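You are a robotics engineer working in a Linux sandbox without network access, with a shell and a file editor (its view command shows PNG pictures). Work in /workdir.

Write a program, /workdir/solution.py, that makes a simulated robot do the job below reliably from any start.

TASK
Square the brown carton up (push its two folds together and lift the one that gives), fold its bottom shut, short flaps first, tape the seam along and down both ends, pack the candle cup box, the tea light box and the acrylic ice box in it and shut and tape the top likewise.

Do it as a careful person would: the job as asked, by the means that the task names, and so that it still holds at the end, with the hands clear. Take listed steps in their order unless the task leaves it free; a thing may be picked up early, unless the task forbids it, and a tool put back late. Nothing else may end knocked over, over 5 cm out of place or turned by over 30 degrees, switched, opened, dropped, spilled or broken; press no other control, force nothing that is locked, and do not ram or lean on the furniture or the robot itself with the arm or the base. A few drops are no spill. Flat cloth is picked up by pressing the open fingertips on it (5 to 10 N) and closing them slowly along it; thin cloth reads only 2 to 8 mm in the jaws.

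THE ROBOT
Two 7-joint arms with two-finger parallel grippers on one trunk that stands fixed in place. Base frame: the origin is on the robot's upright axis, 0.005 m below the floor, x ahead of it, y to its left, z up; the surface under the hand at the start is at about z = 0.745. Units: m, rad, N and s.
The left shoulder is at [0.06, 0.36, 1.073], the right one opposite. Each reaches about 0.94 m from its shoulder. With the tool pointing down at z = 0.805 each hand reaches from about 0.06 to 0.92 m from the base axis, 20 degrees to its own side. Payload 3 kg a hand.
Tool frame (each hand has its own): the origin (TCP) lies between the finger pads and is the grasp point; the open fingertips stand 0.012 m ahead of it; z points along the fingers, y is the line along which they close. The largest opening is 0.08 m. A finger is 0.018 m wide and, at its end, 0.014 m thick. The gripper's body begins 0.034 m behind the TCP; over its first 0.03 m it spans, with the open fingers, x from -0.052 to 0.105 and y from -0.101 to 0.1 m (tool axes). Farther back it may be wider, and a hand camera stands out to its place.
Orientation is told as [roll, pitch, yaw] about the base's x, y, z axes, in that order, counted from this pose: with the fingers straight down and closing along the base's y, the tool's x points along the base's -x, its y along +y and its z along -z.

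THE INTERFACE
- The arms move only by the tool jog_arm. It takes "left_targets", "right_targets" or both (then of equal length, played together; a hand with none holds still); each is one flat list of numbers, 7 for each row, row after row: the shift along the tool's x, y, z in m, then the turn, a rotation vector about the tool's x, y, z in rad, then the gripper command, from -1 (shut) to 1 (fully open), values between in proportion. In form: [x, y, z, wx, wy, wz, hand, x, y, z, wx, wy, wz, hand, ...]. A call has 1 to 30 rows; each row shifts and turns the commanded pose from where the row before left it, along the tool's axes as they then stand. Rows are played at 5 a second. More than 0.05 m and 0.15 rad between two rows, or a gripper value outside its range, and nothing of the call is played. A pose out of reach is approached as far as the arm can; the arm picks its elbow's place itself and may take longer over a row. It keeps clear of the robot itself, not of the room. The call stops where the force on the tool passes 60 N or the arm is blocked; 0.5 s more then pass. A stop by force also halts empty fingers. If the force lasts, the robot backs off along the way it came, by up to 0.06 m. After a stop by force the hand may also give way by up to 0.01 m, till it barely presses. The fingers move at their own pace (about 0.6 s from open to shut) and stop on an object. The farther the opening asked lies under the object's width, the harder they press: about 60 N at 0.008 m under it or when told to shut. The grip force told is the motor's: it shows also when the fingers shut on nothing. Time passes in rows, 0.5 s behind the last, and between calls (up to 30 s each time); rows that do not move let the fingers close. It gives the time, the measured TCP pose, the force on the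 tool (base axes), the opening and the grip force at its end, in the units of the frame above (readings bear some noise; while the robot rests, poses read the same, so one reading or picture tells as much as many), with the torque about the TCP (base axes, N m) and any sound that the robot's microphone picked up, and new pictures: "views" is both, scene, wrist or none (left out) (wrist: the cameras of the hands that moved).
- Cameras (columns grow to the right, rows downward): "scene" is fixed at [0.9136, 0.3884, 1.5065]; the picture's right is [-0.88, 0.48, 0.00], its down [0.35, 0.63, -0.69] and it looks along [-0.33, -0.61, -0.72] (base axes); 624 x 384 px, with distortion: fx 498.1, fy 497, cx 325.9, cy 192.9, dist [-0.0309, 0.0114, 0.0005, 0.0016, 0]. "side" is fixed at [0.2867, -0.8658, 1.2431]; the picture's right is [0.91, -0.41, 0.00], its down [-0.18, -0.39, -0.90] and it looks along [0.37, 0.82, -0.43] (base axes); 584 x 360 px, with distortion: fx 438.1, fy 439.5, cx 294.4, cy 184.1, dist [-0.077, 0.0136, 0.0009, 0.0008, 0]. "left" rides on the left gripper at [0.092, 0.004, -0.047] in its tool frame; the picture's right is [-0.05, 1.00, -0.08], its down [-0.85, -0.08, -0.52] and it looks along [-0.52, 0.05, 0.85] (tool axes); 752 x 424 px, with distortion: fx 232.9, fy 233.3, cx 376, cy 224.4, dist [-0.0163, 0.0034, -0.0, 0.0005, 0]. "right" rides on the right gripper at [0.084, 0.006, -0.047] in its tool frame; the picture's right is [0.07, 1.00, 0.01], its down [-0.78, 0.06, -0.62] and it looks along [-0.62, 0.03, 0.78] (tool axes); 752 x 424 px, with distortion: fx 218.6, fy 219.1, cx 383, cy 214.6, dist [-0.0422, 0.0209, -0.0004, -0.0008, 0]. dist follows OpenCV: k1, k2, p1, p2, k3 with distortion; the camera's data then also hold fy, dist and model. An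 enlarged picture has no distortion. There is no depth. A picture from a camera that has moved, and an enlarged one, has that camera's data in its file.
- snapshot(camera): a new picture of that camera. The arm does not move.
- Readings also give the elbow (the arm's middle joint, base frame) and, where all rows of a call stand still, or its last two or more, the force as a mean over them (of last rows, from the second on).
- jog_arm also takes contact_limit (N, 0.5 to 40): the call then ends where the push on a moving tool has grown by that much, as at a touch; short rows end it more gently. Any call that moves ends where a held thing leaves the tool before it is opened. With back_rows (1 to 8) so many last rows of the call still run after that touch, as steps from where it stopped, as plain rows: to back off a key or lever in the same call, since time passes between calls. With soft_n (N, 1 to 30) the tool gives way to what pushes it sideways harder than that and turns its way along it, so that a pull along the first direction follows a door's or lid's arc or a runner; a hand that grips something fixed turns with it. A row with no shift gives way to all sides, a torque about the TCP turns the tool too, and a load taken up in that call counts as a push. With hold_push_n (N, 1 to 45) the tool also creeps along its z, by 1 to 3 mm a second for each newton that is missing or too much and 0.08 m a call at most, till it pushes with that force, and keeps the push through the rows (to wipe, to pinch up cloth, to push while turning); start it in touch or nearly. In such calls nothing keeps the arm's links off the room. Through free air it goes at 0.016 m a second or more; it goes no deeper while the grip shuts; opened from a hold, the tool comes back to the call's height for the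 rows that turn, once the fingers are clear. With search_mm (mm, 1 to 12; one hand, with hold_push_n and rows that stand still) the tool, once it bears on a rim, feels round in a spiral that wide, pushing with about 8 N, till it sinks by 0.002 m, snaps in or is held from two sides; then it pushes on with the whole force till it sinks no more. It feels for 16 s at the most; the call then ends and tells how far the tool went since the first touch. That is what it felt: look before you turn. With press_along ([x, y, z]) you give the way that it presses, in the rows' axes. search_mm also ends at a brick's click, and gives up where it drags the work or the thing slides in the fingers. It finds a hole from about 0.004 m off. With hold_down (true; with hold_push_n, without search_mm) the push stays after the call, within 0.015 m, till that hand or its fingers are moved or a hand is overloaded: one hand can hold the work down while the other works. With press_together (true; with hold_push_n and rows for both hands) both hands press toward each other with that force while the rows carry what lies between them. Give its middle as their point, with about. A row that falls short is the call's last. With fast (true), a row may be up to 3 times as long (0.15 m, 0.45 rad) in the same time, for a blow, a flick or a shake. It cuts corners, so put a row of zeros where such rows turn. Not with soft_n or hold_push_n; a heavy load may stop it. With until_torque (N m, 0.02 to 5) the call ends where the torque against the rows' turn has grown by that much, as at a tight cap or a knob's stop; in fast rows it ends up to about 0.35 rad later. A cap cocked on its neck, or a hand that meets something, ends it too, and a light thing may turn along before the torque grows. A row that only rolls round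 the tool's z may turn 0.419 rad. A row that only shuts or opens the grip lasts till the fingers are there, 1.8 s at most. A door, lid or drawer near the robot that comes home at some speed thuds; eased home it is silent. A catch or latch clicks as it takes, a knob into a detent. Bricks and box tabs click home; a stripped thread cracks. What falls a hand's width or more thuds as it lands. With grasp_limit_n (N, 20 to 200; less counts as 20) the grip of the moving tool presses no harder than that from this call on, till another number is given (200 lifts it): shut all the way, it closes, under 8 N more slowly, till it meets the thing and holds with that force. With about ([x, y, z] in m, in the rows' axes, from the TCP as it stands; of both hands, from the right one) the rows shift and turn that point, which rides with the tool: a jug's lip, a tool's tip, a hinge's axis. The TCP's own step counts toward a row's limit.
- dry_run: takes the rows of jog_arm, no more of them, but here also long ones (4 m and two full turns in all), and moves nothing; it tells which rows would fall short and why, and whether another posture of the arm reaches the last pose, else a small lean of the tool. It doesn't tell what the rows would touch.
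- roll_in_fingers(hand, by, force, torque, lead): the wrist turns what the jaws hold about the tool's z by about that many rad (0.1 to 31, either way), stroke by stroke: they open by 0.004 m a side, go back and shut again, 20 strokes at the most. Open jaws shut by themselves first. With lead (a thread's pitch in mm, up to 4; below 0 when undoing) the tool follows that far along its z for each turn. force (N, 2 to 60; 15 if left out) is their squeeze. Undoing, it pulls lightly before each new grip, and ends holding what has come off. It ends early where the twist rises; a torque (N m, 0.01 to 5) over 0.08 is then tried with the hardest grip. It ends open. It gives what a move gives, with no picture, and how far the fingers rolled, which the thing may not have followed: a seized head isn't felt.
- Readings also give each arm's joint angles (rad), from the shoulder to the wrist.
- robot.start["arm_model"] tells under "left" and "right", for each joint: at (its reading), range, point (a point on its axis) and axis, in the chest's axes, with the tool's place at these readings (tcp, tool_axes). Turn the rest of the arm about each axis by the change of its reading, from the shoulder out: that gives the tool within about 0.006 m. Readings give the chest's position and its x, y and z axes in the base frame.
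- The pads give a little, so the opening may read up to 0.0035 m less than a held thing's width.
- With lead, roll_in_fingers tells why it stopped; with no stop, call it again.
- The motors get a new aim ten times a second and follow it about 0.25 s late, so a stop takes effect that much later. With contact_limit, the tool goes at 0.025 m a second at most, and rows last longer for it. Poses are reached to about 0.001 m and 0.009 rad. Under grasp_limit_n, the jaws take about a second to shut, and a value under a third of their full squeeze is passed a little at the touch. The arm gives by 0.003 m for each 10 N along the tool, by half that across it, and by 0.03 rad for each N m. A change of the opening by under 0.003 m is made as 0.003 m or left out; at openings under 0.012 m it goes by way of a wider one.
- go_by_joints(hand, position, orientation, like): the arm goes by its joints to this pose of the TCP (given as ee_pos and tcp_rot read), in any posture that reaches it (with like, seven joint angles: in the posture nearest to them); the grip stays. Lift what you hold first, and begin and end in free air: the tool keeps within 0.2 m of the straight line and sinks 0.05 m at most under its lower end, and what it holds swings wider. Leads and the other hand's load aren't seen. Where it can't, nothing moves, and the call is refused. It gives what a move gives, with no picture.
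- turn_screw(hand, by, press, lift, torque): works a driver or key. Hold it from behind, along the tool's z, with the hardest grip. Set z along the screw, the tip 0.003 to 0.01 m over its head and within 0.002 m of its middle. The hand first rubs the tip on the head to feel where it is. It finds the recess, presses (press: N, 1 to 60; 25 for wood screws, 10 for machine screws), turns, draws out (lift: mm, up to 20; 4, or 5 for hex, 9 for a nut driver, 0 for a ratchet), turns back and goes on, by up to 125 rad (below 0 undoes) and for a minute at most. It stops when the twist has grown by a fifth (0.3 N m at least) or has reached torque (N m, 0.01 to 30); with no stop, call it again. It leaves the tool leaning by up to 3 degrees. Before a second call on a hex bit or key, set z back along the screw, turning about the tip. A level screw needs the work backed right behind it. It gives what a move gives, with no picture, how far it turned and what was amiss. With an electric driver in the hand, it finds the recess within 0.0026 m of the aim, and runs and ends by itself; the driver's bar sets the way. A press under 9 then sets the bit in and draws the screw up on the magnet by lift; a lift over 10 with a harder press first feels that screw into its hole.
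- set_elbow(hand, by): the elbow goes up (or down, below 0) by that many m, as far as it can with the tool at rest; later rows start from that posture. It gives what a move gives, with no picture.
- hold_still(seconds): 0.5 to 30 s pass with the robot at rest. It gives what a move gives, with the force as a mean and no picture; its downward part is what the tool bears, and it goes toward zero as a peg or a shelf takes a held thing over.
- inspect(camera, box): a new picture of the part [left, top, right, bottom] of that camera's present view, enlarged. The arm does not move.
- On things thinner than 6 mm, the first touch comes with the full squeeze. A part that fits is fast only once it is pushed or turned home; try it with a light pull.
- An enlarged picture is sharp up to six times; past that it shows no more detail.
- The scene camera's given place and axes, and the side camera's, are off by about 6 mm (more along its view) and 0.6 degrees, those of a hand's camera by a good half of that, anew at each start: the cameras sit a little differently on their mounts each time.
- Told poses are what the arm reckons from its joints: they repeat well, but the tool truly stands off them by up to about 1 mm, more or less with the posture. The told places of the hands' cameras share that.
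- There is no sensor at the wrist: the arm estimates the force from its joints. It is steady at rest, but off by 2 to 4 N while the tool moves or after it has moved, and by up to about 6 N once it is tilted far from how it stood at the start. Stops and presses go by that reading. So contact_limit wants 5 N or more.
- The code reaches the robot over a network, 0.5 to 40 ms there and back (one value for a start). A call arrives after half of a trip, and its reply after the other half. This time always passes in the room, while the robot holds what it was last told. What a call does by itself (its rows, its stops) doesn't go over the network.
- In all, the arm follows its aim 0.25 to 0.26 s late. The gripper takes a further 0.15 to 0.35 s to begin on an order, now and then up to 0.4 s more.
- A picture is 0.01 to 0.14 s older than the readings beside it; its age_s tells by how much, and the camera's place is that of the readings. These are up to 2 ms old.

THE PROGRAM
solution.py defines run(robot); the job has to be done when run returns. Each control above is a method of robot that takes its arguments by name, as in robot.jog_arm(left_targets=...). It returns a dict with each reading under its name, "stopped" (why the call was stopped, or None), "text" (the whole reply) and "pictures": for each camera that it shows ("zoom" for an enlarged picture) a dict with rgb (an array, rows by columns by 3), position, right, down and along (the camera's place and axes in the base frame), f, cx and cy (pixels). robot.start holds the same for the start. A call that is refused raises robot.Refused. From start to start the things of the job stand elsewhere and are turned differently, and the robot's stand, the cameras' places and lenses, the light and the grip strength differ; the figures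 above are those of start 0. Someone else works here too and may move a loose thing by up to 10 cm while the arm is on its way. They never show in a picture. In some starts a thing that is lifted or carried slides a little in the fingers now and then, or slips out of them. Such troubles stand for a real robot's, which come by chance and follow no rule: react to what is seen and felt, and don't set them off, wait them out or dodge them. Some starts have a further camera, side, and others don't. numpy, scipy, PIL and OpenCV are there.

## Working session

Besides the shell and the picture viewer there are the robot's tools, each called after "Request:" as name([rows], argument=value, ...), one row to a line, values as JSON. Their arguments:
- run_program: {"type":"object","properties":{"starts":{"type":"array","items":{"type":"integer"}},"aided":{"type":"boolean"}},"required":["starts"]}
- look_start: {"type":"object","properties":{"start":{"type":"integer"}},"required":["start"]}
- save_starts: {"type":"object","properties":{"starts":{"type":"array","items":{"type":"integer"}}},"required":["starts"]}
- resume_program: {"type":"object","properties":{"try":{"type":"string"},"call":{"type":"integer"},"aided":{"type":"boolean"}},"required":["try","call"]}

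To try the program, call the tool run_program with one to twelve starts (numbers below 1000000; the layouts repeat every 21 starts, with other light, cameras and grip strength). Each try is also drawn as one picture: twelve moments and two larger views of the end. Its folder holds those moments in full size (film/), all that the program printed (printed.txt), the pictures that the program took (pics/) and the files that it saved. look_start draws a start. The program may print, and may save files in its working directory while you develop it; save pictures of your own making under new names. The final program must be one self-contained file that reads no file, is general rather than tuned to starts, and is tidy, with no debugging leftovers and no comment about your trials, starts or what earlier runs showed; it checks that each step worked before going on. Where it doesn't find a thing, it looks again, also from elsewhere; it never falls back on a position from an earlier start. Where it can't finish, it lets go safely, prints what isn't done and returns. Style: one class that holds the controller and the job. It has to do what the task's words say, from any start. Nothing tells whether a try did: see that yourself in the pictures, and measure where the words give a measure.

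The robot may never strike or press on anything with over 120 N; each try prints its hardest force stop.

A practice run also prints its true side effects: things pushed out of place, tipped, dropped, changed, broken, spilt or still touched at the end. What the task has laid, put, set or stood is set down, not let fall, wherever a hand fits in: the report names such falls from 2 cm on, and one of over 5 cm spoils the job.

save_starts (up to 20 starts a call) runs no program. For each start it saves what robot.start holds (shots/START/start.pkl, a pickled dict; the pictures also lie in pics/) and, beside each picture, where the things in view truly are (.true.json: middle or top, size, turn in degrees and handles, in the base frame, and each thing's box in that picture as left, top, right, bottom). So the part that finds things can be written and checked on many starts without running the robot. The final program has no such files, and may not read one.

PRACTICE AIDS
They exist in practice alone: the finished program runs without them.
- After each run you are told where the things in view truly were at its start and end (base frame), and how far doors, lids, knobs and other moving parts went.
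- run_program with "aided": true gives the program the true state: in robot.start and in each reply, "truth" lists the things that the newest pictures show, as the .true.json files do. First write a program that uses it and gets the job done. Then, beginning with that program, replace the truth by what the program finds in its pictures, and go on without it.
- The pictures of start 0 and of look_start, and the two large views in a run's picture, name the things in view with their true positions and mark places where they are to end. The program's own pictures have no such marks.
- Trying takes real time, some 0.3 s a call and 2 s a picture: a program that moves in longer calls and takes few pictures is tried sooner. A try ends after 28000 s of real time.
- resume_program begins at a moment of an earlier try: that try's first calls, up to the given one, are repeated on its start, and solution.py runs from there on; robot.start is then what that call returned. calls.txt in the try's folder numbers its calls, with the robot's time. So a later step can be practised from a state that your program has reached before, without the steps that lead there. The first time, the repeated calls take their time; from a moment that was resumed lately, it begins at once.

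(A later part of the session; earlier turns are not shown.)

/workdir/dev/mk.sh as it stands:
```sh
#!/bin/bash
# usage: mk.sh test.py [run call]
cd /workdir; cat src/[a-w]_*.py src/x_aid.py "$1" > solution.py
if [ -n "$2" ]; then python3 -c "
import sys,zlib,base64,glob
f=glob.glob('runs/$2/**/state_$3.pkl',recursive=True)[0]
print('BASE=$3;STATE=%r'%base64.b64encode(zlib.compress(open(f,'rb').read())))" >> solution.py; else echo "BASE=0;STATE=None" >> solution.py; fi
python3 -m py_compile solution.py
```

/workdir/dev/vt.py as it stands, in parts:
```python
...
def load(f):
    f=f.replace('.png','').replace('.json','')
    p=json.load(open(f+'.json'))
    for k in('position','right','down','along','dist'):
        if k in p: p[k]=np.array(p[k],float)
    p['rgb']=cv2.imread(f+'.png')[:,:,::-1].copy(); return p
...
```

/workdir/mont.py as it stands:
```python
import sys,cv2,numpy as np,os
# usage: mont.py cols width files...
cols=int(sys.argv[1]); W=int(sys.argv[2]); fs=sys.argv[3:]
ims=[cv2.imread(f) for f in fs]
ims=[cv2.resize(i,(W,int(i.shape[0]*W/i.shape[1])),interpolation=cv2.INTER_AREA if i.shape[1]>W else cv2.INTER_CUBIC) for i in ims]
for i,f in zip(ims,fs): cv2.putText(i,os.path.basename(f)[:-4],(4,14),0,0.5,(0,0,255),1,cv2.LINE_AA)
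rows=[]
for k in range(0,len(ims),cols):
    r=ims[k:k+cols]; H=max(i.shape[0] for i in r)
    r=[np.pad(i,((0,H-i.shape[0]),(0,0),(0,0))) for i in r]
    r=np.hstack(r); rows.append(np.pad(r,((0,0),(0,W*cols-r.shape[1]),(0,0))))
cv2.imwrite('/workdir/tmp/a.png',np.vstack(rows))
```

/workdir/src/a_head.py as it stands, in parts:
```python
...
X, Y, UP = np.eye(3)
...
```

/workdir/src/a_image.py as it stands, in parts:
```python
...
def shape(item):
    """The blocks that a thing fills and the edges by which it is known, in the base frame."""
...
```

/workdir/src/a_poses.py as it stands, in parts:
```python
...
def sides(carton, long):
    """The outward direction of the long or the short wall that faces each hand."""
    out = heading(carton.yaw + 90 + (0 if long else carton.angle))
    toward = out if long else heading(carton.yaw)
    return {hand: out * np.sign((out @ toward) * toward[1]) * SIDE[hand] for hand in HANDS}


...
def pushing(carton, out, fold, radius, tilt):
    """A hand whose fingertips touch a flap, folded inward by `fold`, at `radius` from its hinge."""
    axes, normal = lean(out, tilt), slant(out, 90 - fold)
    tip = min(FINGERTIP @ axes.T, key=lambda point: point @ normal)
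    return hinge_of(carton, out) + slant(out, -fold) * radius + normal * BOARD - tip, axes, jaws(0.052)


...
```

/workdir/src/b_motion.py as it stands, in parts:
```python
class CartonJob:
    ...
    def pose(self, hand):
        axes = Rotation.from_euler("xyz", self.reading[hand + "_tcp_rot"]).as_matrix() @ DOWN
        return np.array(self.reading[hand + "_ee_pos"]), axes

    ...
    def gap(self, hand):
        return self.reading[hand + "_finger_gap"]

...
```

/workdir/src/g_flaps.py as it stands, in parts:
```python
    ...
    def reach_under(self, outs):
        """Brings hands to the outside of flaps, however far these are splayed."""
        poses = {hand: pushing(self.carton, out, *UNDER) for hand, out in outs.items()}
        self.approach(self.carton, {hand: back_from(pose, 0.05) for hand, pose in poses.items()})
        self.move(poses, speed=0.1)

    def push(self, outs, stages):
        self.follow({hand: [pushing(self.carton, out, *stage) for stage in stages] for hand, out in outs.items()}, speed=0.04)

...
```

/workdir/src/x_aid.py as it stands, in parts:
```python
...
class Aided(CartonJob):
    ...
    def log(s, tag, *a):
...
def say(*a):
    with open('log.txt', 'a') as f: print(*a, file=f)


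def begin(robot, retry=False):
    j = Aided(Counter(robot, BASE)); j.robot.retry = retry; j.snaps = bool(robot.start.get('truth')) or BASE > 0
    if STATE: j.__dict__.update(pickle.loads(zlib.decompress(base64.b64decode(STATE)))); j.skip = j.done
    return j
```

View /workdir/tmp/a.png

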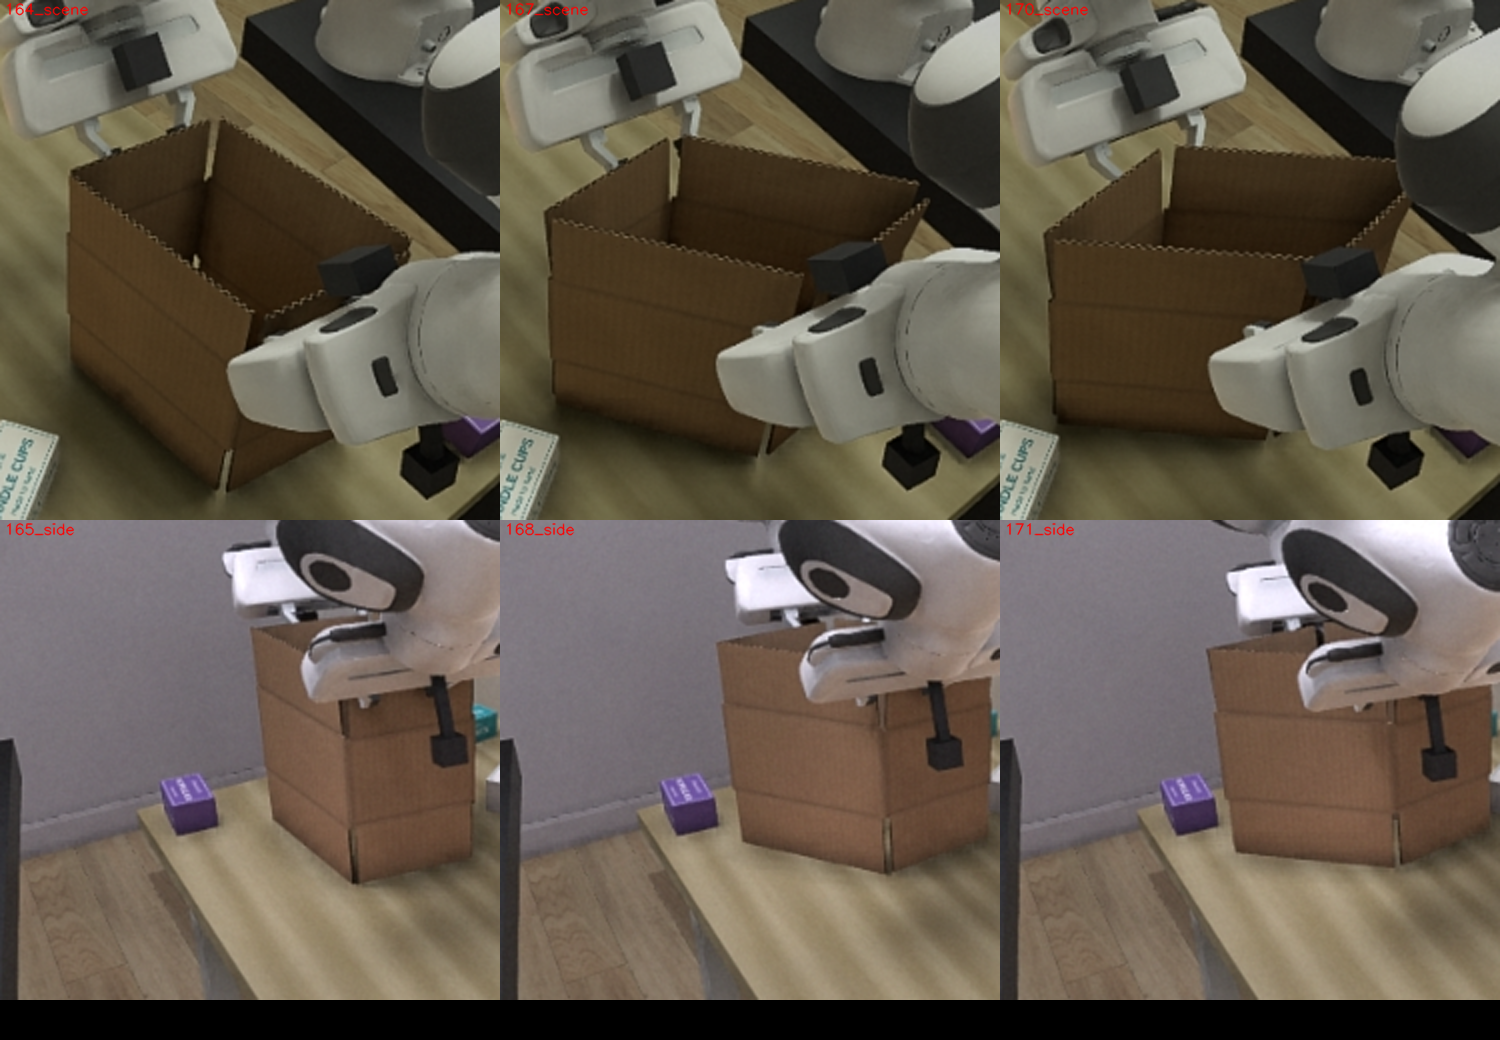

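```bash
cd /workdir && grep -l "shorts pushed" runs/*/printed.txt; for f in $(grep -l "shorts pushed" runs/*/printed.txt); do echo $f; grep -B3 -A2 "shorts pushed" $f | cut -c1-220; done; cat dev/e8.py dev/e9.py dev/e10.py
```

```text
runs/048_start0/printed.txt
runs/048_start0/printed.txt
489 shorts pushed | L[-0.5 -0.7  0.2] R[-1.2  0.2  0.6] | th 87 bb=90 fb=90 lb=90 bt=-54 ft=-56 lt=47 rt=48 mid [ 0.561 -0.125  0.797] yaw 83 T [ 0. -0.  1.]
493 overbent | L[0.2 1.1 1. ] R[0.1 0.1 9.2] | th 87 bb=90 fb=90 lb=90 rb=90 bt=-54 ft=-58 lt=112 rt=129 mid [ 0.56  -0.136  0.797] yaw 85 T [0. 0. 1.]
497 shorts | L[0.1 0.4 2.2] R[0.1 0.  1. ] | th 87 bb=90 fb=90 lb=90 bt=-54 ft=-58 lt=56 rt=65 mid [ 0.559 -0.134  0.797] yaw 84 T [-0. -0.  1.]
def run(robot):
    b=Bot(robot)
    mid,C,th0,fl=true_pose(b,'scene side')
    S=unit([C[0,0],C[1,0],0]); N=np.cross(S,-UP)
    tipo=np.array([0.0065,0,0.012]); tipi=np.array([-0.009,0,0.0095])
    def push(out,half,hz,ang,r,lam,g=0.3):
        """pose whose fingertip touches the flap, folded by ang, at r from its hinge"""
        R=lean(out,r_(lam)); a=r_(ang); d=UP*np.cos(a)-out*np.sin(a); n=out*np.cos(a)+UP*np.sin(a)
        pts=[R@np.array(p) for p in([0.0065,0,0.012],[-0.0065,0,0.012],[0.009,0,0.0095],[-0.009,0,0.0095])]
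        c=R@np.array([0,0,0.012]); k=min((p-c)@n for p in pts)
        return (mid+out*half+UP*hz+d*r+n*(0.0035-k)-c,R,g)
    def both(*a): return dict(left=push(-S,A_/2,0.046,*a),right=push(S,A_/2,0.046,*a))
    P=both(-35,0.05,35)
    b.move(**{h:(v[0]+UP*0.06,v[1],v[2]) for h,v in P.items()}); b.move(**P)
    for a in[(0,0.05,40),(30,0.04,50),(60,0.024,57),(90,0.02,57),(105,0.019,57),(122,0.018,55)]:
        b.move(**both(*a),step=0.008); b.move(left=(None,),n=3); print(a,b.F('left'),b.F('right')); true_pose(b,'scene side')
    b.move(**both(90,0.02,57),step=0.004);b.move(**both(60,0.02,57),step=0.004); true_pose(b,'scene side')
    b.move(left=(b.cmd['left'][0]+UP*0.1-S*0.05,),right=(b.cmd['right'][0]+UP*0.1+S*0.05,)); true_pose(b,'scene side')
def run(robot):
    b=Bot(robot)
    mid,C,th0,fl=true_pose(b,'scene side')
    S=unit([C[0,0],C[1,0],0]); N=np.cross(S,-UP)
    zoom(b,'scene',mid+UP*0.07,0.11); zoom(b,'side',mid+UP*0.07,0.11)
    def both(*a): return dict(left=push_pose(mid,N,B_/2,0.0503,*a),right=push_pose(mid,-N,B_/2,0.0503,*a))
    P=both(-25,0.055,20)
    b.move(left=(mid+N*0.1-S*0.15+UP*0.22,P['left'][1]),right=(mid-N*0.1+S*0.15+UP*0.22,P['right'][1]))
    b.move(**{h:(v[0]+UP*0.06,v[1],v[2]) for h,v in P.items()}); b.move(**P); b.show()
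    for a in[(0,0.055,22),(12,0.055,25),(25,0.05,28),(45,0.045,30),(70,0.04,30),(90,0.035,30)]:
        o=b.move(**both(*a),step=0.008); b.move(left=(None,),n=3); print(a,b.F('left'),b.F('right')); true_pose(b,'scene side')
        if o['stopped'] or abs(b.F('left')[0])>12: break
    zoom(b,'side',mid+UP*0.07,0.11)
    b.move(left=(b.cmd['left'][0]+UP*0.1+N*0.05,),right=(b.cmd['right'][0]+UP*0.1-N*0.05,),step=0.01); true_pose(b,'scene side')
def run(robot):
    b=Bot(robot)
    mid,C,th0,fl=true_pose(b,'scene side')
    S=unit([C[0,0],C[1,0],0]); N=np.cross(S,-UP)
    if N[0]<0: N=-N
    b.move(right=([0.45,-0.4,1.05],DOWN,1.0))
    R=frame(-UP,x=-N)
    P=lambda h: mid-N*0.02+UP*(0.046+h+0.012)
    b.move(left=(P(0.12),R,1.0)); b.move(left=(P(0.045),))
    for h in(0.0,-0.02,-0.033,-0.041):
        b.move(left=(P(h),),step=0.008); b.move(left=(None,),n=3); print(h,b.F('left')); true_pose(b,'scene side left')
    b.move(left=(P(0.1),),step=0.02); true_pose(b,'scene side left')
    # turn the carton by a long flap
    Rp=frame(-UP,y=-N) if frame(-UP,y=-N)[1,0]>0 else frame(-UP,y=N)
    p=mid+N*(B_/2+0.00175)+UP*(0.0503+0.05)
    b.move(left=(p+UP*0.06,Rp,0.0)); b.move(left=(p,),step=0.02); b.move(left=(None,None,-1.0),n=2)
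    Q=Rz(np.pi/2)
    m2=np.array([0.54,-0.1,mid[2]])
    path=[(mid+(m2-mid)*k/14+Rz(np.pi/2*k/14)@(p-mid)+UP*0.002,Rz(np.pi/2*k/14)@Rp,-1.0) for k in range(1,15)]
    b.play({'left':path}); b.move(left=(b.cmd['left'][0]-UP*0.002,None,0.0),n=2); b.show()
    b.move(left=(b.cmd['left'][0]+UP*0.07,)); true_pose(b,'scene side left')
```

```bash
cd /workdir && python3 - <<'E'
import pickle
for n in (97,111,124):
    d=pickle.load(open('runs/055_start0/look_%d.pkl'%n,'rb'))
    for k,v in d['truth'].items():
        if 'bottom' in k or 'wall' in k: print(n,k,v.get('now'),v.get('size'),v['centre'])
E
grep -h "^(\(0\|30\|60\), 0.0" runs/0[23]*/printed.txt | head -20; grep -l "(122, 0.018" runs/*/printed.txt
```

```text
97 brown carton left bottom flap 0.0 None [0.514, 0.081, 0.945]
97 brown carton right bottom flap -1.4 None [0.509, -0.111, 0.945]
97 brown carton front bottom flap 0.0 None [0.476, 0.043, 0.949]
97 brown carton back bottom flap 0.4 None [0.548, -0.073, 0.949]
97 brown carton left wall 30.7 None [0.514, 0.081, 0.864]
97 brown carton right wall 30.7 None [0.51, -0.111, 0.864]
97 brown carton back wall 149.3 None [0.548, -0.073, 0.864]
111 brown carton left bottom flap -11.6 None [0.562, 0.092, 0.944]
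111 brown carton right bottom flap -9.7 None [0.57, -0.114, 0.945]
111 brown carton front bottom flap -1.2 None [0.496, -0.011, 0.949]
111 brown carton left wall 86.3 None [0.562, 0.085, 0.864]
111 brown carton right wall 86.3 None [0.571, -0.109, 0.864]
111 brown carton back bottom flap -0.4 None [0.636, -0.013, 0.949]
111 brown carton back wall 93.7 None [0.636, -0.013, 0.864]
124 brown carton left bottom flap -10.9 None [0.556, 0.088, 0.945]
124 brown carton right bottom flap -11.3 None [0.561, -0.119, 0.945]
124 brown carton front bottom flap -1.2 None [0.489, -0.016, 0.949]
124 brown carton left wall 88.3 None [0.556, 0.081, 0.864]
124 brown carton right wall 88.3 None [0.561, -0.112, 0.864]
124 brown carton back bottom flap -0.4 None [0.628, -0.016, 0.949]
124 brown carton back wall 91.7 None [0.628, -0.016, 0.864]
(0, 0.05, 40) [ 0.5  1.  -0.1] [-0.4 -0.8  0.1]
(30, 0.04, 50) [2.4 3.5 2.2] [ 0.5 -3.8  1.4]
(60, 0.024, 57) [ 1.4 -2.6 12.2] [ 0.1  1.1 15.4]
(0, 0.055, 22) [ 0.7 -1.3  1.5] [-1.7  1.3  0.1]
(0, 0.055, 32) [-0.4 -0.4  0.5] [ 0.  -1.6  3.5]
(0, 0.055, 32) [ 0.6 -0.4 -1.2] [-0.1  0.2  1.4]
runs/024_start0/printed.txt
```

```bash
cd /workdir && cut -c1-250 runs/024_start0/printed.txt; tail -12 runs/023_start0/printed.txt | cut -c1-250; cat dev/e7.py
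```

```text
   th 89.4 lb=-12 rb=-11 bt=1 ft=1 lt=-1 rt=-1 mid [ 0.498 -0.103  0.864] yaw -90 T [-0. -0. -1.] err 0.001
(0, 0.05, 40) [ 0.5  1.  -0.1] [-0.4 -0.8  0.1]
   th 89.2 lb=2 rb=1 bt=1 ft=1 lt=-1 rt=-1 mid [ 0.498 -0.102  0.864] yaw -89 T [-0. -0. -1.] err 0.001
(30, 0.04, 50) [2.4 3.5 2.2] [ 0.5 -3.8  1.4]
   th 88.8 lb=30 rb=28 bt=1 ft=1 lt=-1 rt=-1 mid [ 0.498 -0.102  0.864] yaw -89 T [-0.  0. -1.] err 0.001
(60, 0.024, 57) [ 1.4 -2.6 12.2] [ 0.1  1.1 15.4]
   th 88.8 lb=55 rb=50 bt=1 ft=1 lt=-1 rt=-1 mid [ 0.498 -0.102  0.864] yaw -89 T [-0. -0. -1.] err 0.001
(90, 0.02, 57) [0.8 0.  7.6] [ 0.1 -0.8  9.8]
   th 88.7 lb=85 rb=82 bt=1 ft=2 lt=-1 rt=-1 mid [ 0.497 -0.102  0.864] yaw -89 T [ 0.  0. -1.] err 0.001
(105, 0.019, 57) [-0.2 -1.6  7.9] [0.1 1.3 8.3]
   th 88.7 lb=96 rb=96 bt=1 ft=2 lt=-1 rt=-1 mid [ 0.497 -0.102  0.864] yaw -89 T [ 0. -0. -1.] err 0.001
(122, 0.018, 55) [ 0.  -2.4  6.6] [0.1 2.4 7.6]
   th 88.7 lb=109 rb=108 bt=1 ft=2 lt=-1 rt=-1 mid [ 0.497 -0.102  0.864] yaw -89 T [-0.  0. -1.] err 0.001
   th 88.6 lb=67 rb=64 ft=2 lt=-1 rt=-1 mid [ 0.497 -0.102  0.864] yaw -89 T [ 0.  0. -1.] err 0.001
   th 88.6 lb=58 rb=57 ft=2 lt=-1 rt=-1 mid [ 0.497 -0.102  0.864] yaw -89 T [ 0.  0. -1.] err 0.001
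115 L [-0.7 -7.4 -1.6] [ 0.07 -0.38 -0.3 ] R [0.4 6.8 1.1] [-0.11  0.13  0.01] 0.0032 0.0032
   th 115.1 lb=-26 rb=-24 bt=1 ft=1 lt=-1 rt=-1 mid [ 0.501 -0.098  0.918] yaw -91 T [ 0.    0.02 -1.  ] err 0.001
135 L [-1.9 -8.  -1. ] [ 0.35 -0.29 -0.44] R [-0.4  7.   1.6] [-0.05 -0.01 -0.12] 0.0032 0.0032
   th 134.5 lb=-26 rb=-24 bt=1 ft=1 lt=-1 rt=-1 mid [ 0.5   -0.098  0.918] yaw -90 T [-0.01  0.01 -1.  ] err 0.001
155 L [-13.8  -0.6  -1.2] [-0.01  0.84 -1.63] R [12.8  0.3  0.9] [ 0.12 -1.11 -1.45] 0.0061 0.0058
   th 135.0 lb=-22 rb=-22 bt=1 ft=1 lt=-1 rt=-1 mid [ 0.502 -0.101  0.918] yaw -84 T [ 0.02 -0.   -1.  ] err 0.001
168 L [-18.4   5.8  -1. ] [ 0.12  1.04 -1.89] R [18.1 -7.   0.7] [ 0.16 -1.31 -1.91] 0.009 0.009
   th 135.0 lb=-18 rb=-20 bt=1 ft=1 lt=-1 rt=-1 mid [ 0.503 -0.101  0.917] yaw -81 T [ 0.03 -0.01 -1.  ] err 0.001
90 L [-1.1 -2.4 -0.5] [ 0.15 -0.94  0.02] R [1.  3.1 1.2] [-0.1   0.75  0.13] 0.0032 0.0032
   th 90.9 lb=-26 rb=-24 bt=1 ft=1 lt=-1 rt=-1 mid [ 0.501 -0.098  0.919] yaw -91 T [-0.    0.02 -1.  ] err 0.001
   th 89.4 lb=-12 rb=-11 bt=1 ft=1 lt=-1 rt=-1 mid [ 0.498 -0.103  0.864] yaw -90 T [-0. -0. -1.] err 0.001
   th 89.4 lb=-12 rb=-11 bt=1 ft=1 lt=-1 rt=-1 mid [ 0.498 -0.103  0.864] yaw -90 T [-0. -0. -1.] err 0.001
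def run(robot):
    b=Bot(robot)
    b.move(right=(b.cmd['right'][0]+UP*0.03+[0,-0.08,0],))
    mid,C,th0,fl=true_pose(b,'scene side')
    S0=unit([C[0,0],C[1,0],0])
    def hands(mid,S,th,lam,up=0.0,g=None):
        N=np.cross(S,-UP); w=S*np.cos(th)+N*np.sin(th); m=S*np.sin(th)-N*np.cos(th); out={}
        for h,sg in(('left',-1),('right',1)):
            d=UP*np.cos(lam)+sg*m*np.sin(lam)
            out[h]=(mid+sg*S*A_/2+sg*m*0.00175+UP*(0.046+up)+d*0.05,frame(-d,x=-w),g)
        return out
    lam=r_(10)
    b.move(**hands(mid,S0,th0,lam,0.06,0.0)); b.move(**hands(mid,S0,th0,lam),step=0.02)
    b.move(**hands(mid,S0,th0,lam,0,-1.0),n=2); b.show('pinched'); true_pose(b,'scene side')
    lam=r_(25); b.move(**hands(mid,S0,th0,lam,0.05),step=0.02)
    mid=np.array([0.5,-0.1,mid[2]]); S=unit([0,-1,0]); b.move(**hands(mid,S,th0,lam,0.05),step=0.02)
    last=np.degrees(th0)
    def to(t):
        nonlocal last
        n=int(abs(t-last)/5)+1; P=[hands(mid,S,r_(a),lam,0.05,-1.0) for a in np.linspace(last,t,n+1)[1:]]; P+=P[-1:]*3; last=t
        o=b.play({h:[p[h] for p in P] for h in('left','right')})
        print(t,'L',b.F('left'),np.array(o['left_moment']),'R',b.F('right'),np.array(o['right_moment']),o['left_finger_gap'],o['right_finger_gap']); true_pose(b,'scene side')
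        return not(o['stopped'] or b.short)
    for t in(40,90,115,135,155,168):
        if not to(t): return
    to(90); lam=r_(12)
    b.move(**hands(mid,S,r_(90),lam,0.002),step=0.01); b.move(**hands(mid,S,r_(90),lam,0.002,0.0),n=2); true_pose(b,'scene side')
    b.move(**hands(mid,S,r_(90),r_(20),0.08,0.0)); true_pose(b,'scene side')
```

```bash
cd /workdir && cat > dev/t6.py <<'E'

def zoom(s, cam, P, rad):
    pic = s.robot.snapshot(camera=cam)['pictures'][cam]; d = P - pic['position']; z = d @ pic['along']
    u, v, r = pic['cx'] + pic['f'] * (d @ pic['right']) / z, pic['cy'] + pic['f'] * (d @ pic['down']) / z, rad / z * pic['f']
    H, W = pic['rgb'].shape[:2]
    s.robot.inspect(camera=cam, box=[int(max(0, u - r * W / H)), int(max(0, v - r)), int(min(W, u + r * W / H)), int(min(H, v + r))])
def run(robot):
    j=begin(robot); outs=sides(j.carton,False); j.reach_under(outs); j.log('under')
    for f in (-30,-13,-10,-7,-5,-3,-1,1,4,10):
        j.push(outs,[(f,0.05,44)]); j.log(str(f),j.pose('left')[0],j.pose('right')[0]); say({k[13:]:v['now'] for k,v in j.robot.truth.items() if 'bottom' in k}, j.gap('left'),j.gap('right'))
        if f in(-5,-1): zoom(j,'scene',j.carton.middle+UP*0.09,0.09)
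E
sed -n '/^def zoom/,/inspect/p' dev/t6.py >> src/x_aid.py; dev/mk.sh dev/t6.py 055_start0 124
```

```text
(no output)
```

Request:
resume_program(try="055_start0", call=124, aided=true)

```text
start 0: the program ran to its end; ended at 305 s after 39 calls; force stops 0; side effects: carton left bottom is still touched; carton right bottom is still touched; picture: runs/057_start0/film.png
truly, at the start (base frame, m): brown carton middle [0.578, -0.151, 0.747], turned -114.0 degrees; candle cup box middle [0.765, 0.006, 0.766], turned -137.0 degrees; brown carton inside top [0.537, -0.133, 0.816], turned -114.0 degrees; tea light box middle [0.529, 0.085, 0.764], turned 107.0 degrees; acrylic ice box middle [0.431, 0.057, 0.765], turned -87.0 degrees; brown carton back top flap middle [0.601, -0.309, 0.755], turned to 0.0 degrees (shut 90.0, open 0.0); brown carton right top flap middle [0.587, -0.333, 0.749], turned to -0.0 degrees (shut 90.0, open 0.0); brown carton back wall middle [0.523, -0.275, 0.755], turned to 178.0 degrees (shut 90.0, open 0.0); brown carton right wall middle [0.512, -0.3, 0.749], turned to 2.0 degrees (shut 90.0, open 0.0); red tape gun middle [0.661, -0.464, 0.774], turned 61.0 degrees; brown carton front top flap middle [0.655, -0.185, 0.747], turned to 0.0 degrees (shut 90.0, open 0.0); brown carton left top flap middle [0.663, -0.158, 0.753], turned to 0.0 degrees (shut 90.0, open 0.0); brown carton back bottom flap middle [0.445, -0.241, 0.755], turned to 0.0 degrees (shut 90.0, open 0.0); brown carton left wall middle [0.589, -0.126, 0.753], turned to 2.0 degrees (shut 90.0, open 0.0); brown carton right bottom flap middle [0.438, -0.267, 0.749], turned to -0.0 degrees (shut 90.0, open 0.0); brown carton front bottom flap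 middle [0.5, -0.117, 0.747], turned to 0.0 degrees (shut 90.0, open 0.0)
truly, at the end (base frame, m): brown carton middle [0.477, -0.017, 0.864], turned -57.0 degrees; candle cup box middle [0.765, 0.006, 0.766], turned -137.0 degrees; brown carton inside top [0.535, 0.021, 0.909], turned -57.0 degrees; tea light box middle [0.758, 0.191, 0.764], turned 17.0 degrees; acrylic ice box middle [0.372, 0.116, 0.765], turned -86.0 degrees; brown carton right bottom flap middle [0.598, -0.1, 0.945], turned to -4.9 degrees (shut 90.0, open 0.0); brown carton left bottom flap middle [0.495, 0.069, 0.945], turned to -5.4 degrees (shut 90.0, open 0.0); brown carton right wall middle [0.598, -0.097, 0.864], turned to 57.2 degrees (shut 90.0, open 0.0); brown carton back bottom flap middle [0.616, -0.014, 0.949], turned to -0.4 degrees (shut 90.0, open 0.0); brown carton left wall middle [0.495, 0.066, 0.864], turned to 57.2 degrees (shut 90.0, open 0.0); brown carton front bottom flap middle [0.477, -0.017, 0.949], turned to -1.2 degrees (shut 90.0, open 0.0); brown carton back wall middle [0.615, -0.014, 0.864], turned to 122.8 degrees (shut 90.0, open 0.0); brown carton right top flap middle [0.598, -0.098, 0.783], turned to -1.2 degrees (shut 90.0, open 0.0); brown carton left top flap middle [0.495, 0.067, 0.783], turned to -1.2 degrees (shut 90.0, open 0.0); brown carton back top flap middle [0.615, -0.015, 0.779], turned to 1.1 degrees (shut 90.0, open 0.0); brown carton front top flap middle [0.478, -0.017, 0.779], turned to 1.0 degrees (shut 90.0, open 0.0)
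truly, parts that move: brown carton back top flap turns from 90 (shut) to 0 (open) degrees: 0 at the start, 0 to 1.1 on the way, 1.1 at the end; brown carton right top flap turns from 90 (shut) to 0 (open) degrees: -0 at the start, -1.2 to -0 on the way, -1.2 at the end; brown carton back wall turns from 90 (shut) to 0 (open) degrees: 178 at the start, 91.7 to 178 on the way, 122.8 at the end; brown carton right wall turns from 90 (shut) to 0 (open) degrees: 2 at the start, 2 to 88.3 on the way, 57.2 at the end; brown carton front top flap turns from 90 (shut) to 0 (open) degrees: 0 at the start, 0 to 1 on the way, 1 at the end; brown carton left top flap turns from 90 (shut) to 0 (open) degrees: 0 at the start, -1.2 to 0 on the way, -1.2 at the end; brown carton back bottom flap turns from 90 (shut) to 0 (open) degrees: 0 at the start, -0.4 to 0 on the way, -0.4 at the end; brown carton left wall turns from 90 (shut) to 0 (open) degrees: 2 at the start, 2 to 88.3 on the way, 57.2 at the end
```

```bash
cd /workdir && cat runs/057*/log.txt | cut -c1-200; ls runs/057*/pics | grep zoom
```

```text
126 approach: carton off [0. 0. 0.] yaw -0.0 ang 88.2 | there off [1. 1. 0.] yaw -0.5 ang 89.2 | gain -0.21
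129 under:  L[-0.1 -0.3 -0.4] R[-1.4  1.1  0.4] | th 88.3 lb=-11 rb=-11 mid [ 0.559 -0.016  0.864] yaw -88.4 T [-0. -0. -1.]
132 -30: [0.5569 0.1206 0.9539] [ 0.5616 -0.1508  0.9539] L[-0.3  0.6  0.3] R[-0.1  1.1  0.8] | th 88.3 lb=-11 rb=-11 mid [ 0.559 -0.016  0.864] yaw -88.4 T [-0. -0. -1.]
{'right bottom flap': -11.3, 'left bottom flap': -10.9, 'back bottom flap': -0.4, 'front bottom flap': -1.2} 0.0518 0.0518
135 -13: [0.5564 0.107  0.9594] [ 0.5612 -0.1376  0.9591] L[-1.1  0.   1.6] R[-0.4 -0.3  0.2] | th 88.3 lb=-11 rb=-10 mid [ 0.559 -0.016  0.864] yaw -88.4 T [-0.  0. -1.]
{'right bottom flap': -10.5, 'left bottom flap': -10.9, 'back bottom flap': -0.4, 'front bottom flap': -1.2} 0.0518 0.0518
138 -10: [0.5571 0.105  0.9596] [ 0.5613 -0.1357  0.9599] L[-0.3  1.1  0.2] R[-0.2 -0.6  0. ] | th 88.2 lb=-9 rb=-8 mid [ 0.558 -0.016  0.864] yaw -88.4 T [ 0. -0. -1.]
{'left bottom flap': -9.2, 'right bottom flap': -7.9, 'back bottom flap': -0.4, 'front bottom flap': -1.2} 0.0518 0.0518
141 -7: [0.5569 0.103  0.9605] [ 0.5614 -0.1332  0.9598] L[0.  1.9 0.5] R[-0.5 -1.5  0.3] | th 87.6 lb=-6 rb=-6 mid [ 0.559 -0.016  0.864] yaw -87.5 T [ 0.  0. -1.]
{'right bottom flap': -5.7, 'left bottom flap': -6.2, 'back bottom flap': -0.4, 'front bottom flap': -1.2} 0.0518 0.0518
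144 -5: [0.5569 0.0999 0.9608] [ 0.5614 -0.1311  0.9611] L[0.6 1.6 0.4] R[-0.3 -0.9  0.7] | th 78.7 lb=-5 rb=-5 mid [ 0.551 -0.016  0.864] yaw -78.7 T [ 0.  0. -1.]
{'right bottom flap': -4.6, 'left bottom flap': -4.9, 'back bottom flap': -0.4, 'front bottom flap': -1.2} 0.0518 0.0518
149 -3: [0.5574 0.0988 0.9611] [ 0.5609 -0.1297  0.9609] L[0.2 1.4 0.6] R[-0.5 -0.9  0.8] | th 75.4 lb=-5 rb=-5 mid [ 0.549 -0.016  0.864] yaw -75.5 T [ 0.  0. -1.]
{'right bottom flap': -4.7, 'left bottom flap': -5.1, 'back bottom flap': -0.4, 'front bottom flap': -1.2} 0.0518 0.0518
152 -1: [0.5572 0.0964 0.9613] [ 0.5611 -0.1276  0.9613] L[0.7 0.8 1.1] R[-0.6 -0.8  0.3] | th 70.9 lb=-5 rb=-5 mid [ 0.548 -0.016  0.864] yaw -70.9 T [-0.  0. -1.]
{'right bottom flap': -4.7, 'left bottom flap': -5.1, 'back bottom flap': -0.4, 'front bottom flap': -1.2} 0.0518 0.0518
157 1: [0.5572 0.0948 0.9646] [ 0.561  -0.1257  0.9642] L[0.5 1.2 1.1] R[0.2 0.  0. ] | th 66.9 lb=-5 rb=-5 mid [ 0.55  -0.016  0.864] yaw -66.7 T [-0.  0. -1.]
{'right bottom flap': -4.8, 'left bottom flap': -5.3, 'back bottom flap': -0.4, 'front bottom flap': -1.2} 0.0518 0.0518
160 4: [0.5569 0.0927 0.9646] [ 0.5611 -0.1234  0.9647] L[0.  0.5 0.1] R[ 0.3  0.2 -0.1] | th 63.8 lb=-5 rb=-5 mid [ 0.547 -0.016  0.864] yaw -63.6 T [-0. -0. -1.]
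{'right bottom flap': -4.9, 'left bottom flap': -5.4, 'back bottom flap': -0.4, 'front bottom flap': -1.2} 0.0518 0.0518
163 10: [0.5567 0.0873 0.9648] [ 0.5615 -0.1182  0.9647] L[ 0.1  0.6 -0.1] R[ 0.  -0.3 -0.1] | th 57.2 lb=-5 rb=-5 mid [ 0.546 -0.016  0.864] yaw -57.1 T [-0. -0. -1.]
{'right bottom flap': -4.9, 'left bottom flap': -5.4, 'back bottom flap': -0.4, 'front bottom flap': -1.2} 0.0518 0.0518
176_zoom.json
176_zoom.png
184_zoom.json
184_zoom.png
```

```bash
cd /workdir/runs/057_start0/pics; python3 /workdir/mont.py 2 760 176_zoom.png 184_zoom.png
```

```text
(no output)
```

View /workdir/tmp/a.png

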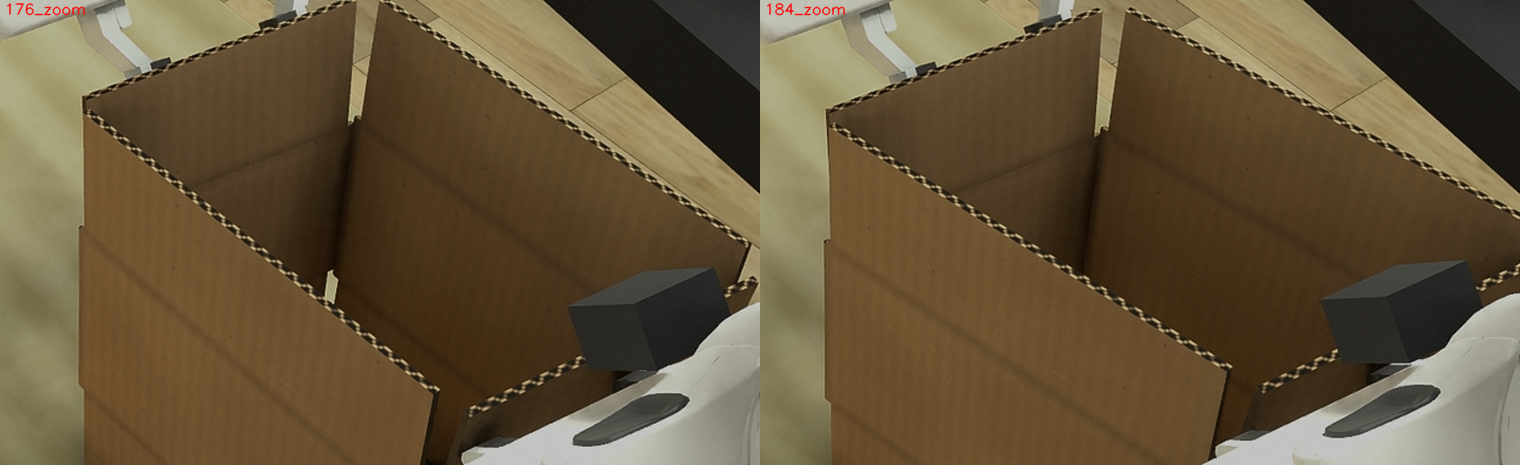

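```bash
cd /workdir && sed -i 's/- tip, axes, jaws(0.052)/- tip, axes, jaws(0.07)/' src/a_poses.py && cat > dev/t6.py <<'E'

def run(robot):
    j=begin(robot); outs=sides(j.carton,False); j.reach_under(outs); j.log('under')
    for st in [(-25, 0.052, 86),(-5, 0.05, 86), (5, 0.05, 82),(15,0.047,74), (30, 0.04, 62),(45,0.032,57), (60, 0.024, 57), (90, 0.02, 57), (105, 0.019, 57),(122, 0.018, 55)]:
        j.push(outs,[st]); j.log(str(st),j.pose('left')[0],j.pose('right')[0])
E
dev/mk.sh dev/t6.py 055_start0 124
```

```text
(no output)
```

Request:
resume_program(try="055_start0", call=124, aided=true)

```text
start 0: the program ran to its end; ended at 307 s after 35 calls; force stops 0; side effects: carton left bottom is still touched; carton right bottom is still touched; picture: runs/058_start0/film.png
truly, at the start (base frame, m): brown carton middle [0.578, -0.151, 0.747], turned -114.0 degrees; candle cup box middle [0.765, 0.006, 0.766], turned -137.0 degrees; brown carton inside top [0.537, -0.133, 0.816], turned -114.0 degrees; tea light box middle [0.529, 0.085, 0.764], turned 107.0 degrees; acrylic ice box middle [0.431, 0.057, 0.765], turned -87.0 degrees; brown carton back top flap middle [0.601, -0.309, 0.755], turned to 0.0 degrees (shut 90.0, open 0.0); brown carton right top flap middle [0.587, -0.333, 0.749], turned to -0.0 degrees (shut 90.0, open 0.0); brown carton back wall middle [0.523, -0.275, 0.755], turned to 178.0 degrees (shut 90.0, open 0.0); brown carton right wall middle [0.512, -0.3, 0.749], turned to 2.0 degrees (shut 90.0, open 0.0); red tape gun middle [0.661, -0.464, 0.774], turned 61.0 degrees; brown carton front top flap middle [0.655, -0.185, 0.747], turned to 0.0 degrees (shut 90.0, open 0.0); brown carton left top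 flap middle [0.663, -0.158, 0.753], turned to 0.0 degrees (shut 90.0, open 0.0); brown carton back bottom flap middle [0.445, -0.241, 0.755], turned to 0.0 degrees (shut 90.0, open 0.0); brown carton left wall middle [0.589, -0.126, 0.753], turned to 2.0 degrees (shut 90.0, open 0.0); brown carton right bottom flap middle [0.438, -0.267, 0.749], turned to -0.0 degrees (shut 90.0, open 0.0); brown carton front bottom flap middle [0.5, -0.117, 0.747], turned to 0.0 degrees (shut 90.0, open 0.0)
truly, at the end (base frame, m): brown carton middle [0.489, -0.016, 0.864], turned -88.0 degrees; candle cup box middle [0.765, 0.006, 0.766], turned -137.0 degrees; brown carton inside top [0.558, -0.013, 0.909], turned -88.0 degrees; tea light box middle [0.758, 0.191, 0.764], turned 17.0 degrees; acrylic ice box middle [0.372, 0.116, 0.765], turned -86.0 degrees; brown carton left bottom flap middle [0.555, 0.048, 0.902], turned to 104.3 degrees (shut 90.0, open 0.0); brown carton right bottom flap middle [0.562, -0.079, 0.902], turned to 105.4 degrees (shut 90.0, open 0.0); brown carton right wall middle [0.562, -0.112, 0.864], turned to 87.7 degrees (shut 90.0, open 0.0); brown carton left wall middle [0.555, 0.081, 0.864], turned to 87.7 degrees (shut 90.0, open 0.0); brown carton back bottom flap middle [0.628, -0.016, 0.949], turned to -0.4 degrees (shut 90.0, open 0.0); brown carton front bottom flap middle [0.488, -0.016, 0.949], turned to -1.2 degrees (shut 90.0, open 0.0); brown carton back wall middle [0.628, -0.016, 0.864], turned to 92.3 degrees (shut 90.0, open 0.0); brown carton right top flap middle [0.562, -0.113, 0.783], turned to -1.2 degrees (shut 90.0, open 0.0); brown carton left top flap middle [0.555, 0.082, 0.783], turned to -1.2 degrees (shut 90.0, open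 0.0); brown carton back top flap middle [0.627, -0.016, 0.779], turned to 1.3 degrees (shut 90.0, open 0.0); brown carton front top flap middle [0.489, -0.016, 0.779], turned to 0.4 degrees (shut 90.0, open 0.0)
truly, parts that move: brown carton back top flap turns from 90 (shut) to 0 (open) degrees: 0 at the start, 0 to 1.5 on the way, 1.3 at the end; brown carton right top flap turns from 90 (shut) to 0 (open) degrees: -0 at the start, -1.2 to -0 on the way, -1.2 at the end; brown carton back wall turns from 90 (shut) to 0 (open) degrees: 178 at the start, 91.7 to 178 on the way, 92.3 at the end; brown carton right wall turns from 90 (shut) to 0 (open) degrees: 2 at the start, 2 to 88.3 on the way, 87.7 at the end; brown carton front top flap turns from 90 (shut) to 0 (open) degrees: 0 at the start, 0 to 1 on the way, 0.4 at the end; brown carton left top flap turns from 90 (shut) to 0 (open) degrees: 0 at the start, -1.2 to 0 on the way, -1.2 at the end; brown carton back bottom flap turns from 90 (shut) to 0 (open) degrees: 0 at the start, -0.4 to 0 on the way, -0.4 at the end; brown carton left wall turns from 90 (shut) to 0 (open) degrees: 2 at the start, 2 to 88.3 on the way, 87.7 at the end
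```

```bash
cd /workdir && cat runs/058*/log.txt | cut -c1-200
```

```text
126 approach: carton off [0. 0. 0.] yaw -0.0 ang 88.2 | there off [1. 1. 0.] yaw -0.5 ang 89.1 | gain -0.13
129 under:  L[ 0.3 -0.3 -0.1] R[-1.8  1.1  0.1] | th 88.3 lb=-11 rb=-11 mid [ 0.559 -0.016  0.864] yaw -88.4 T [-0. -0. -1.]
132 (-25, 0.052, 86): [0.5571 0.117  0.9511] [ 0.5614 -0.1479  0.9511] L[ 0.6 -0.5 -0.3] R[-0.4  0.2  0.1] | th 88.3 lb=-11 rb=-11 mid [ 0.559 -0.016  0.864] yaw -88.4 T [-0. -0. -1.]
135 (-5, 0.05, 86): [0.5563 0.1    0.9548] [ 0.5615 -0.1309  0.9546] L[0.4 1.2 1.4] R[-0.2 -2.5 -1. ] | th 88.1 lb=-5 rb=-4 mid [ 0.558 -0.016  0.865] yaw -88.2 T [ 0.01 -0.   -1.  ]
138 (5, 0.05, 82): [0.5566 0.0923 0.9561] [ 0.5615 -0.1229  0.9564] L[ 0.9  1.7 -0.5] R[-0.1 -2.2 -0.9] | th 88.0 lb=6 rb=3 mid [ 0.559 -0.014  0.865] yaw -88.1 T [ 0.01 -0.   -1.  ]
141 (15, 0.047, 74): [0.5569 0.0851 0.9555] [ 0.5612 -0.1157  0.9546] L[1.8 3.3 2.7] R[-1.1 -3.6  4.3] | th 88.0 lb=15 rb=13 mid [ 0.558 -0.014  0.864] yaw -88.3 T [ 0. -0. -1.]
144 (30, 0.04, 62): [0.5578 0.072  0.9588] [ 0.5616 -0.1033  0.9586] L[ 0.5  4.6 -0.2] R[ 1.4 -5.5  0.2] | th 87.8 lb=28 rb=28 mid [ 0.558 -0.016  0.865] yaw -88.2 T [-0.  0. -1.]
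147 (45, 0.032, 57): [0.5573 0.0656 0.9521] [ 0.5617 -0.097   0.9513] L[2.5 0.  7.9] R[ 0.9 -0.1  7.4] | th 87.7 lb=41 rb=41 mid [ 0.558 -0.016  0.864] yaw -87.8 T [ 0.  0. -1.]
150 (60, 0.024, 57): [0.5566 0.0648 0.9429] [ 0.5611 -0.0958  0.942 ] L[-0.7 -2.2 12.3] R[ 0.5  3.3 10.8] | th 87.7 lb=54 rb=55 mid [ 0.558 -0.016  0.864] yaw -88.0 T [-0.  0. -1.]
153 (90, 0.02, 57): [0.5571 0.0618 0.9308] [ 0.5613 -0.0929  0.9297] L[0.6 0.9 7.4] R[0.  1.1 6.9] | th 87.7 lb=81 rb=82 mid [ 0.558 -0.016  0.864] yaw -87.8 T [ 0. -0. -1.]
156 (105, 0.019, 57): [0.5569 0.0619 0.9252] [ 0.561  -0.0932  0.9249] L[ 1.1 -0.8  7.2] R[-0.1  2.3  6.5] | th 87.7 lb=93 rb=93 mid [ 0.558 -0.016  0.864] yaw -87.8 T [ 0.  0. -1.]
159 (122, 0.018, 55): [0.557  0.0626 0.921 ] [ 0.5616 -0.0941  0.9202] L[ 1.  -1.3  6. ] R[-0.2  3.6  7.1] | th 87.7 lb=104 rb=105 mid [ 0.558 -0.016  0.864] yaw -87.8 T [ 0. -0. -1.]
```

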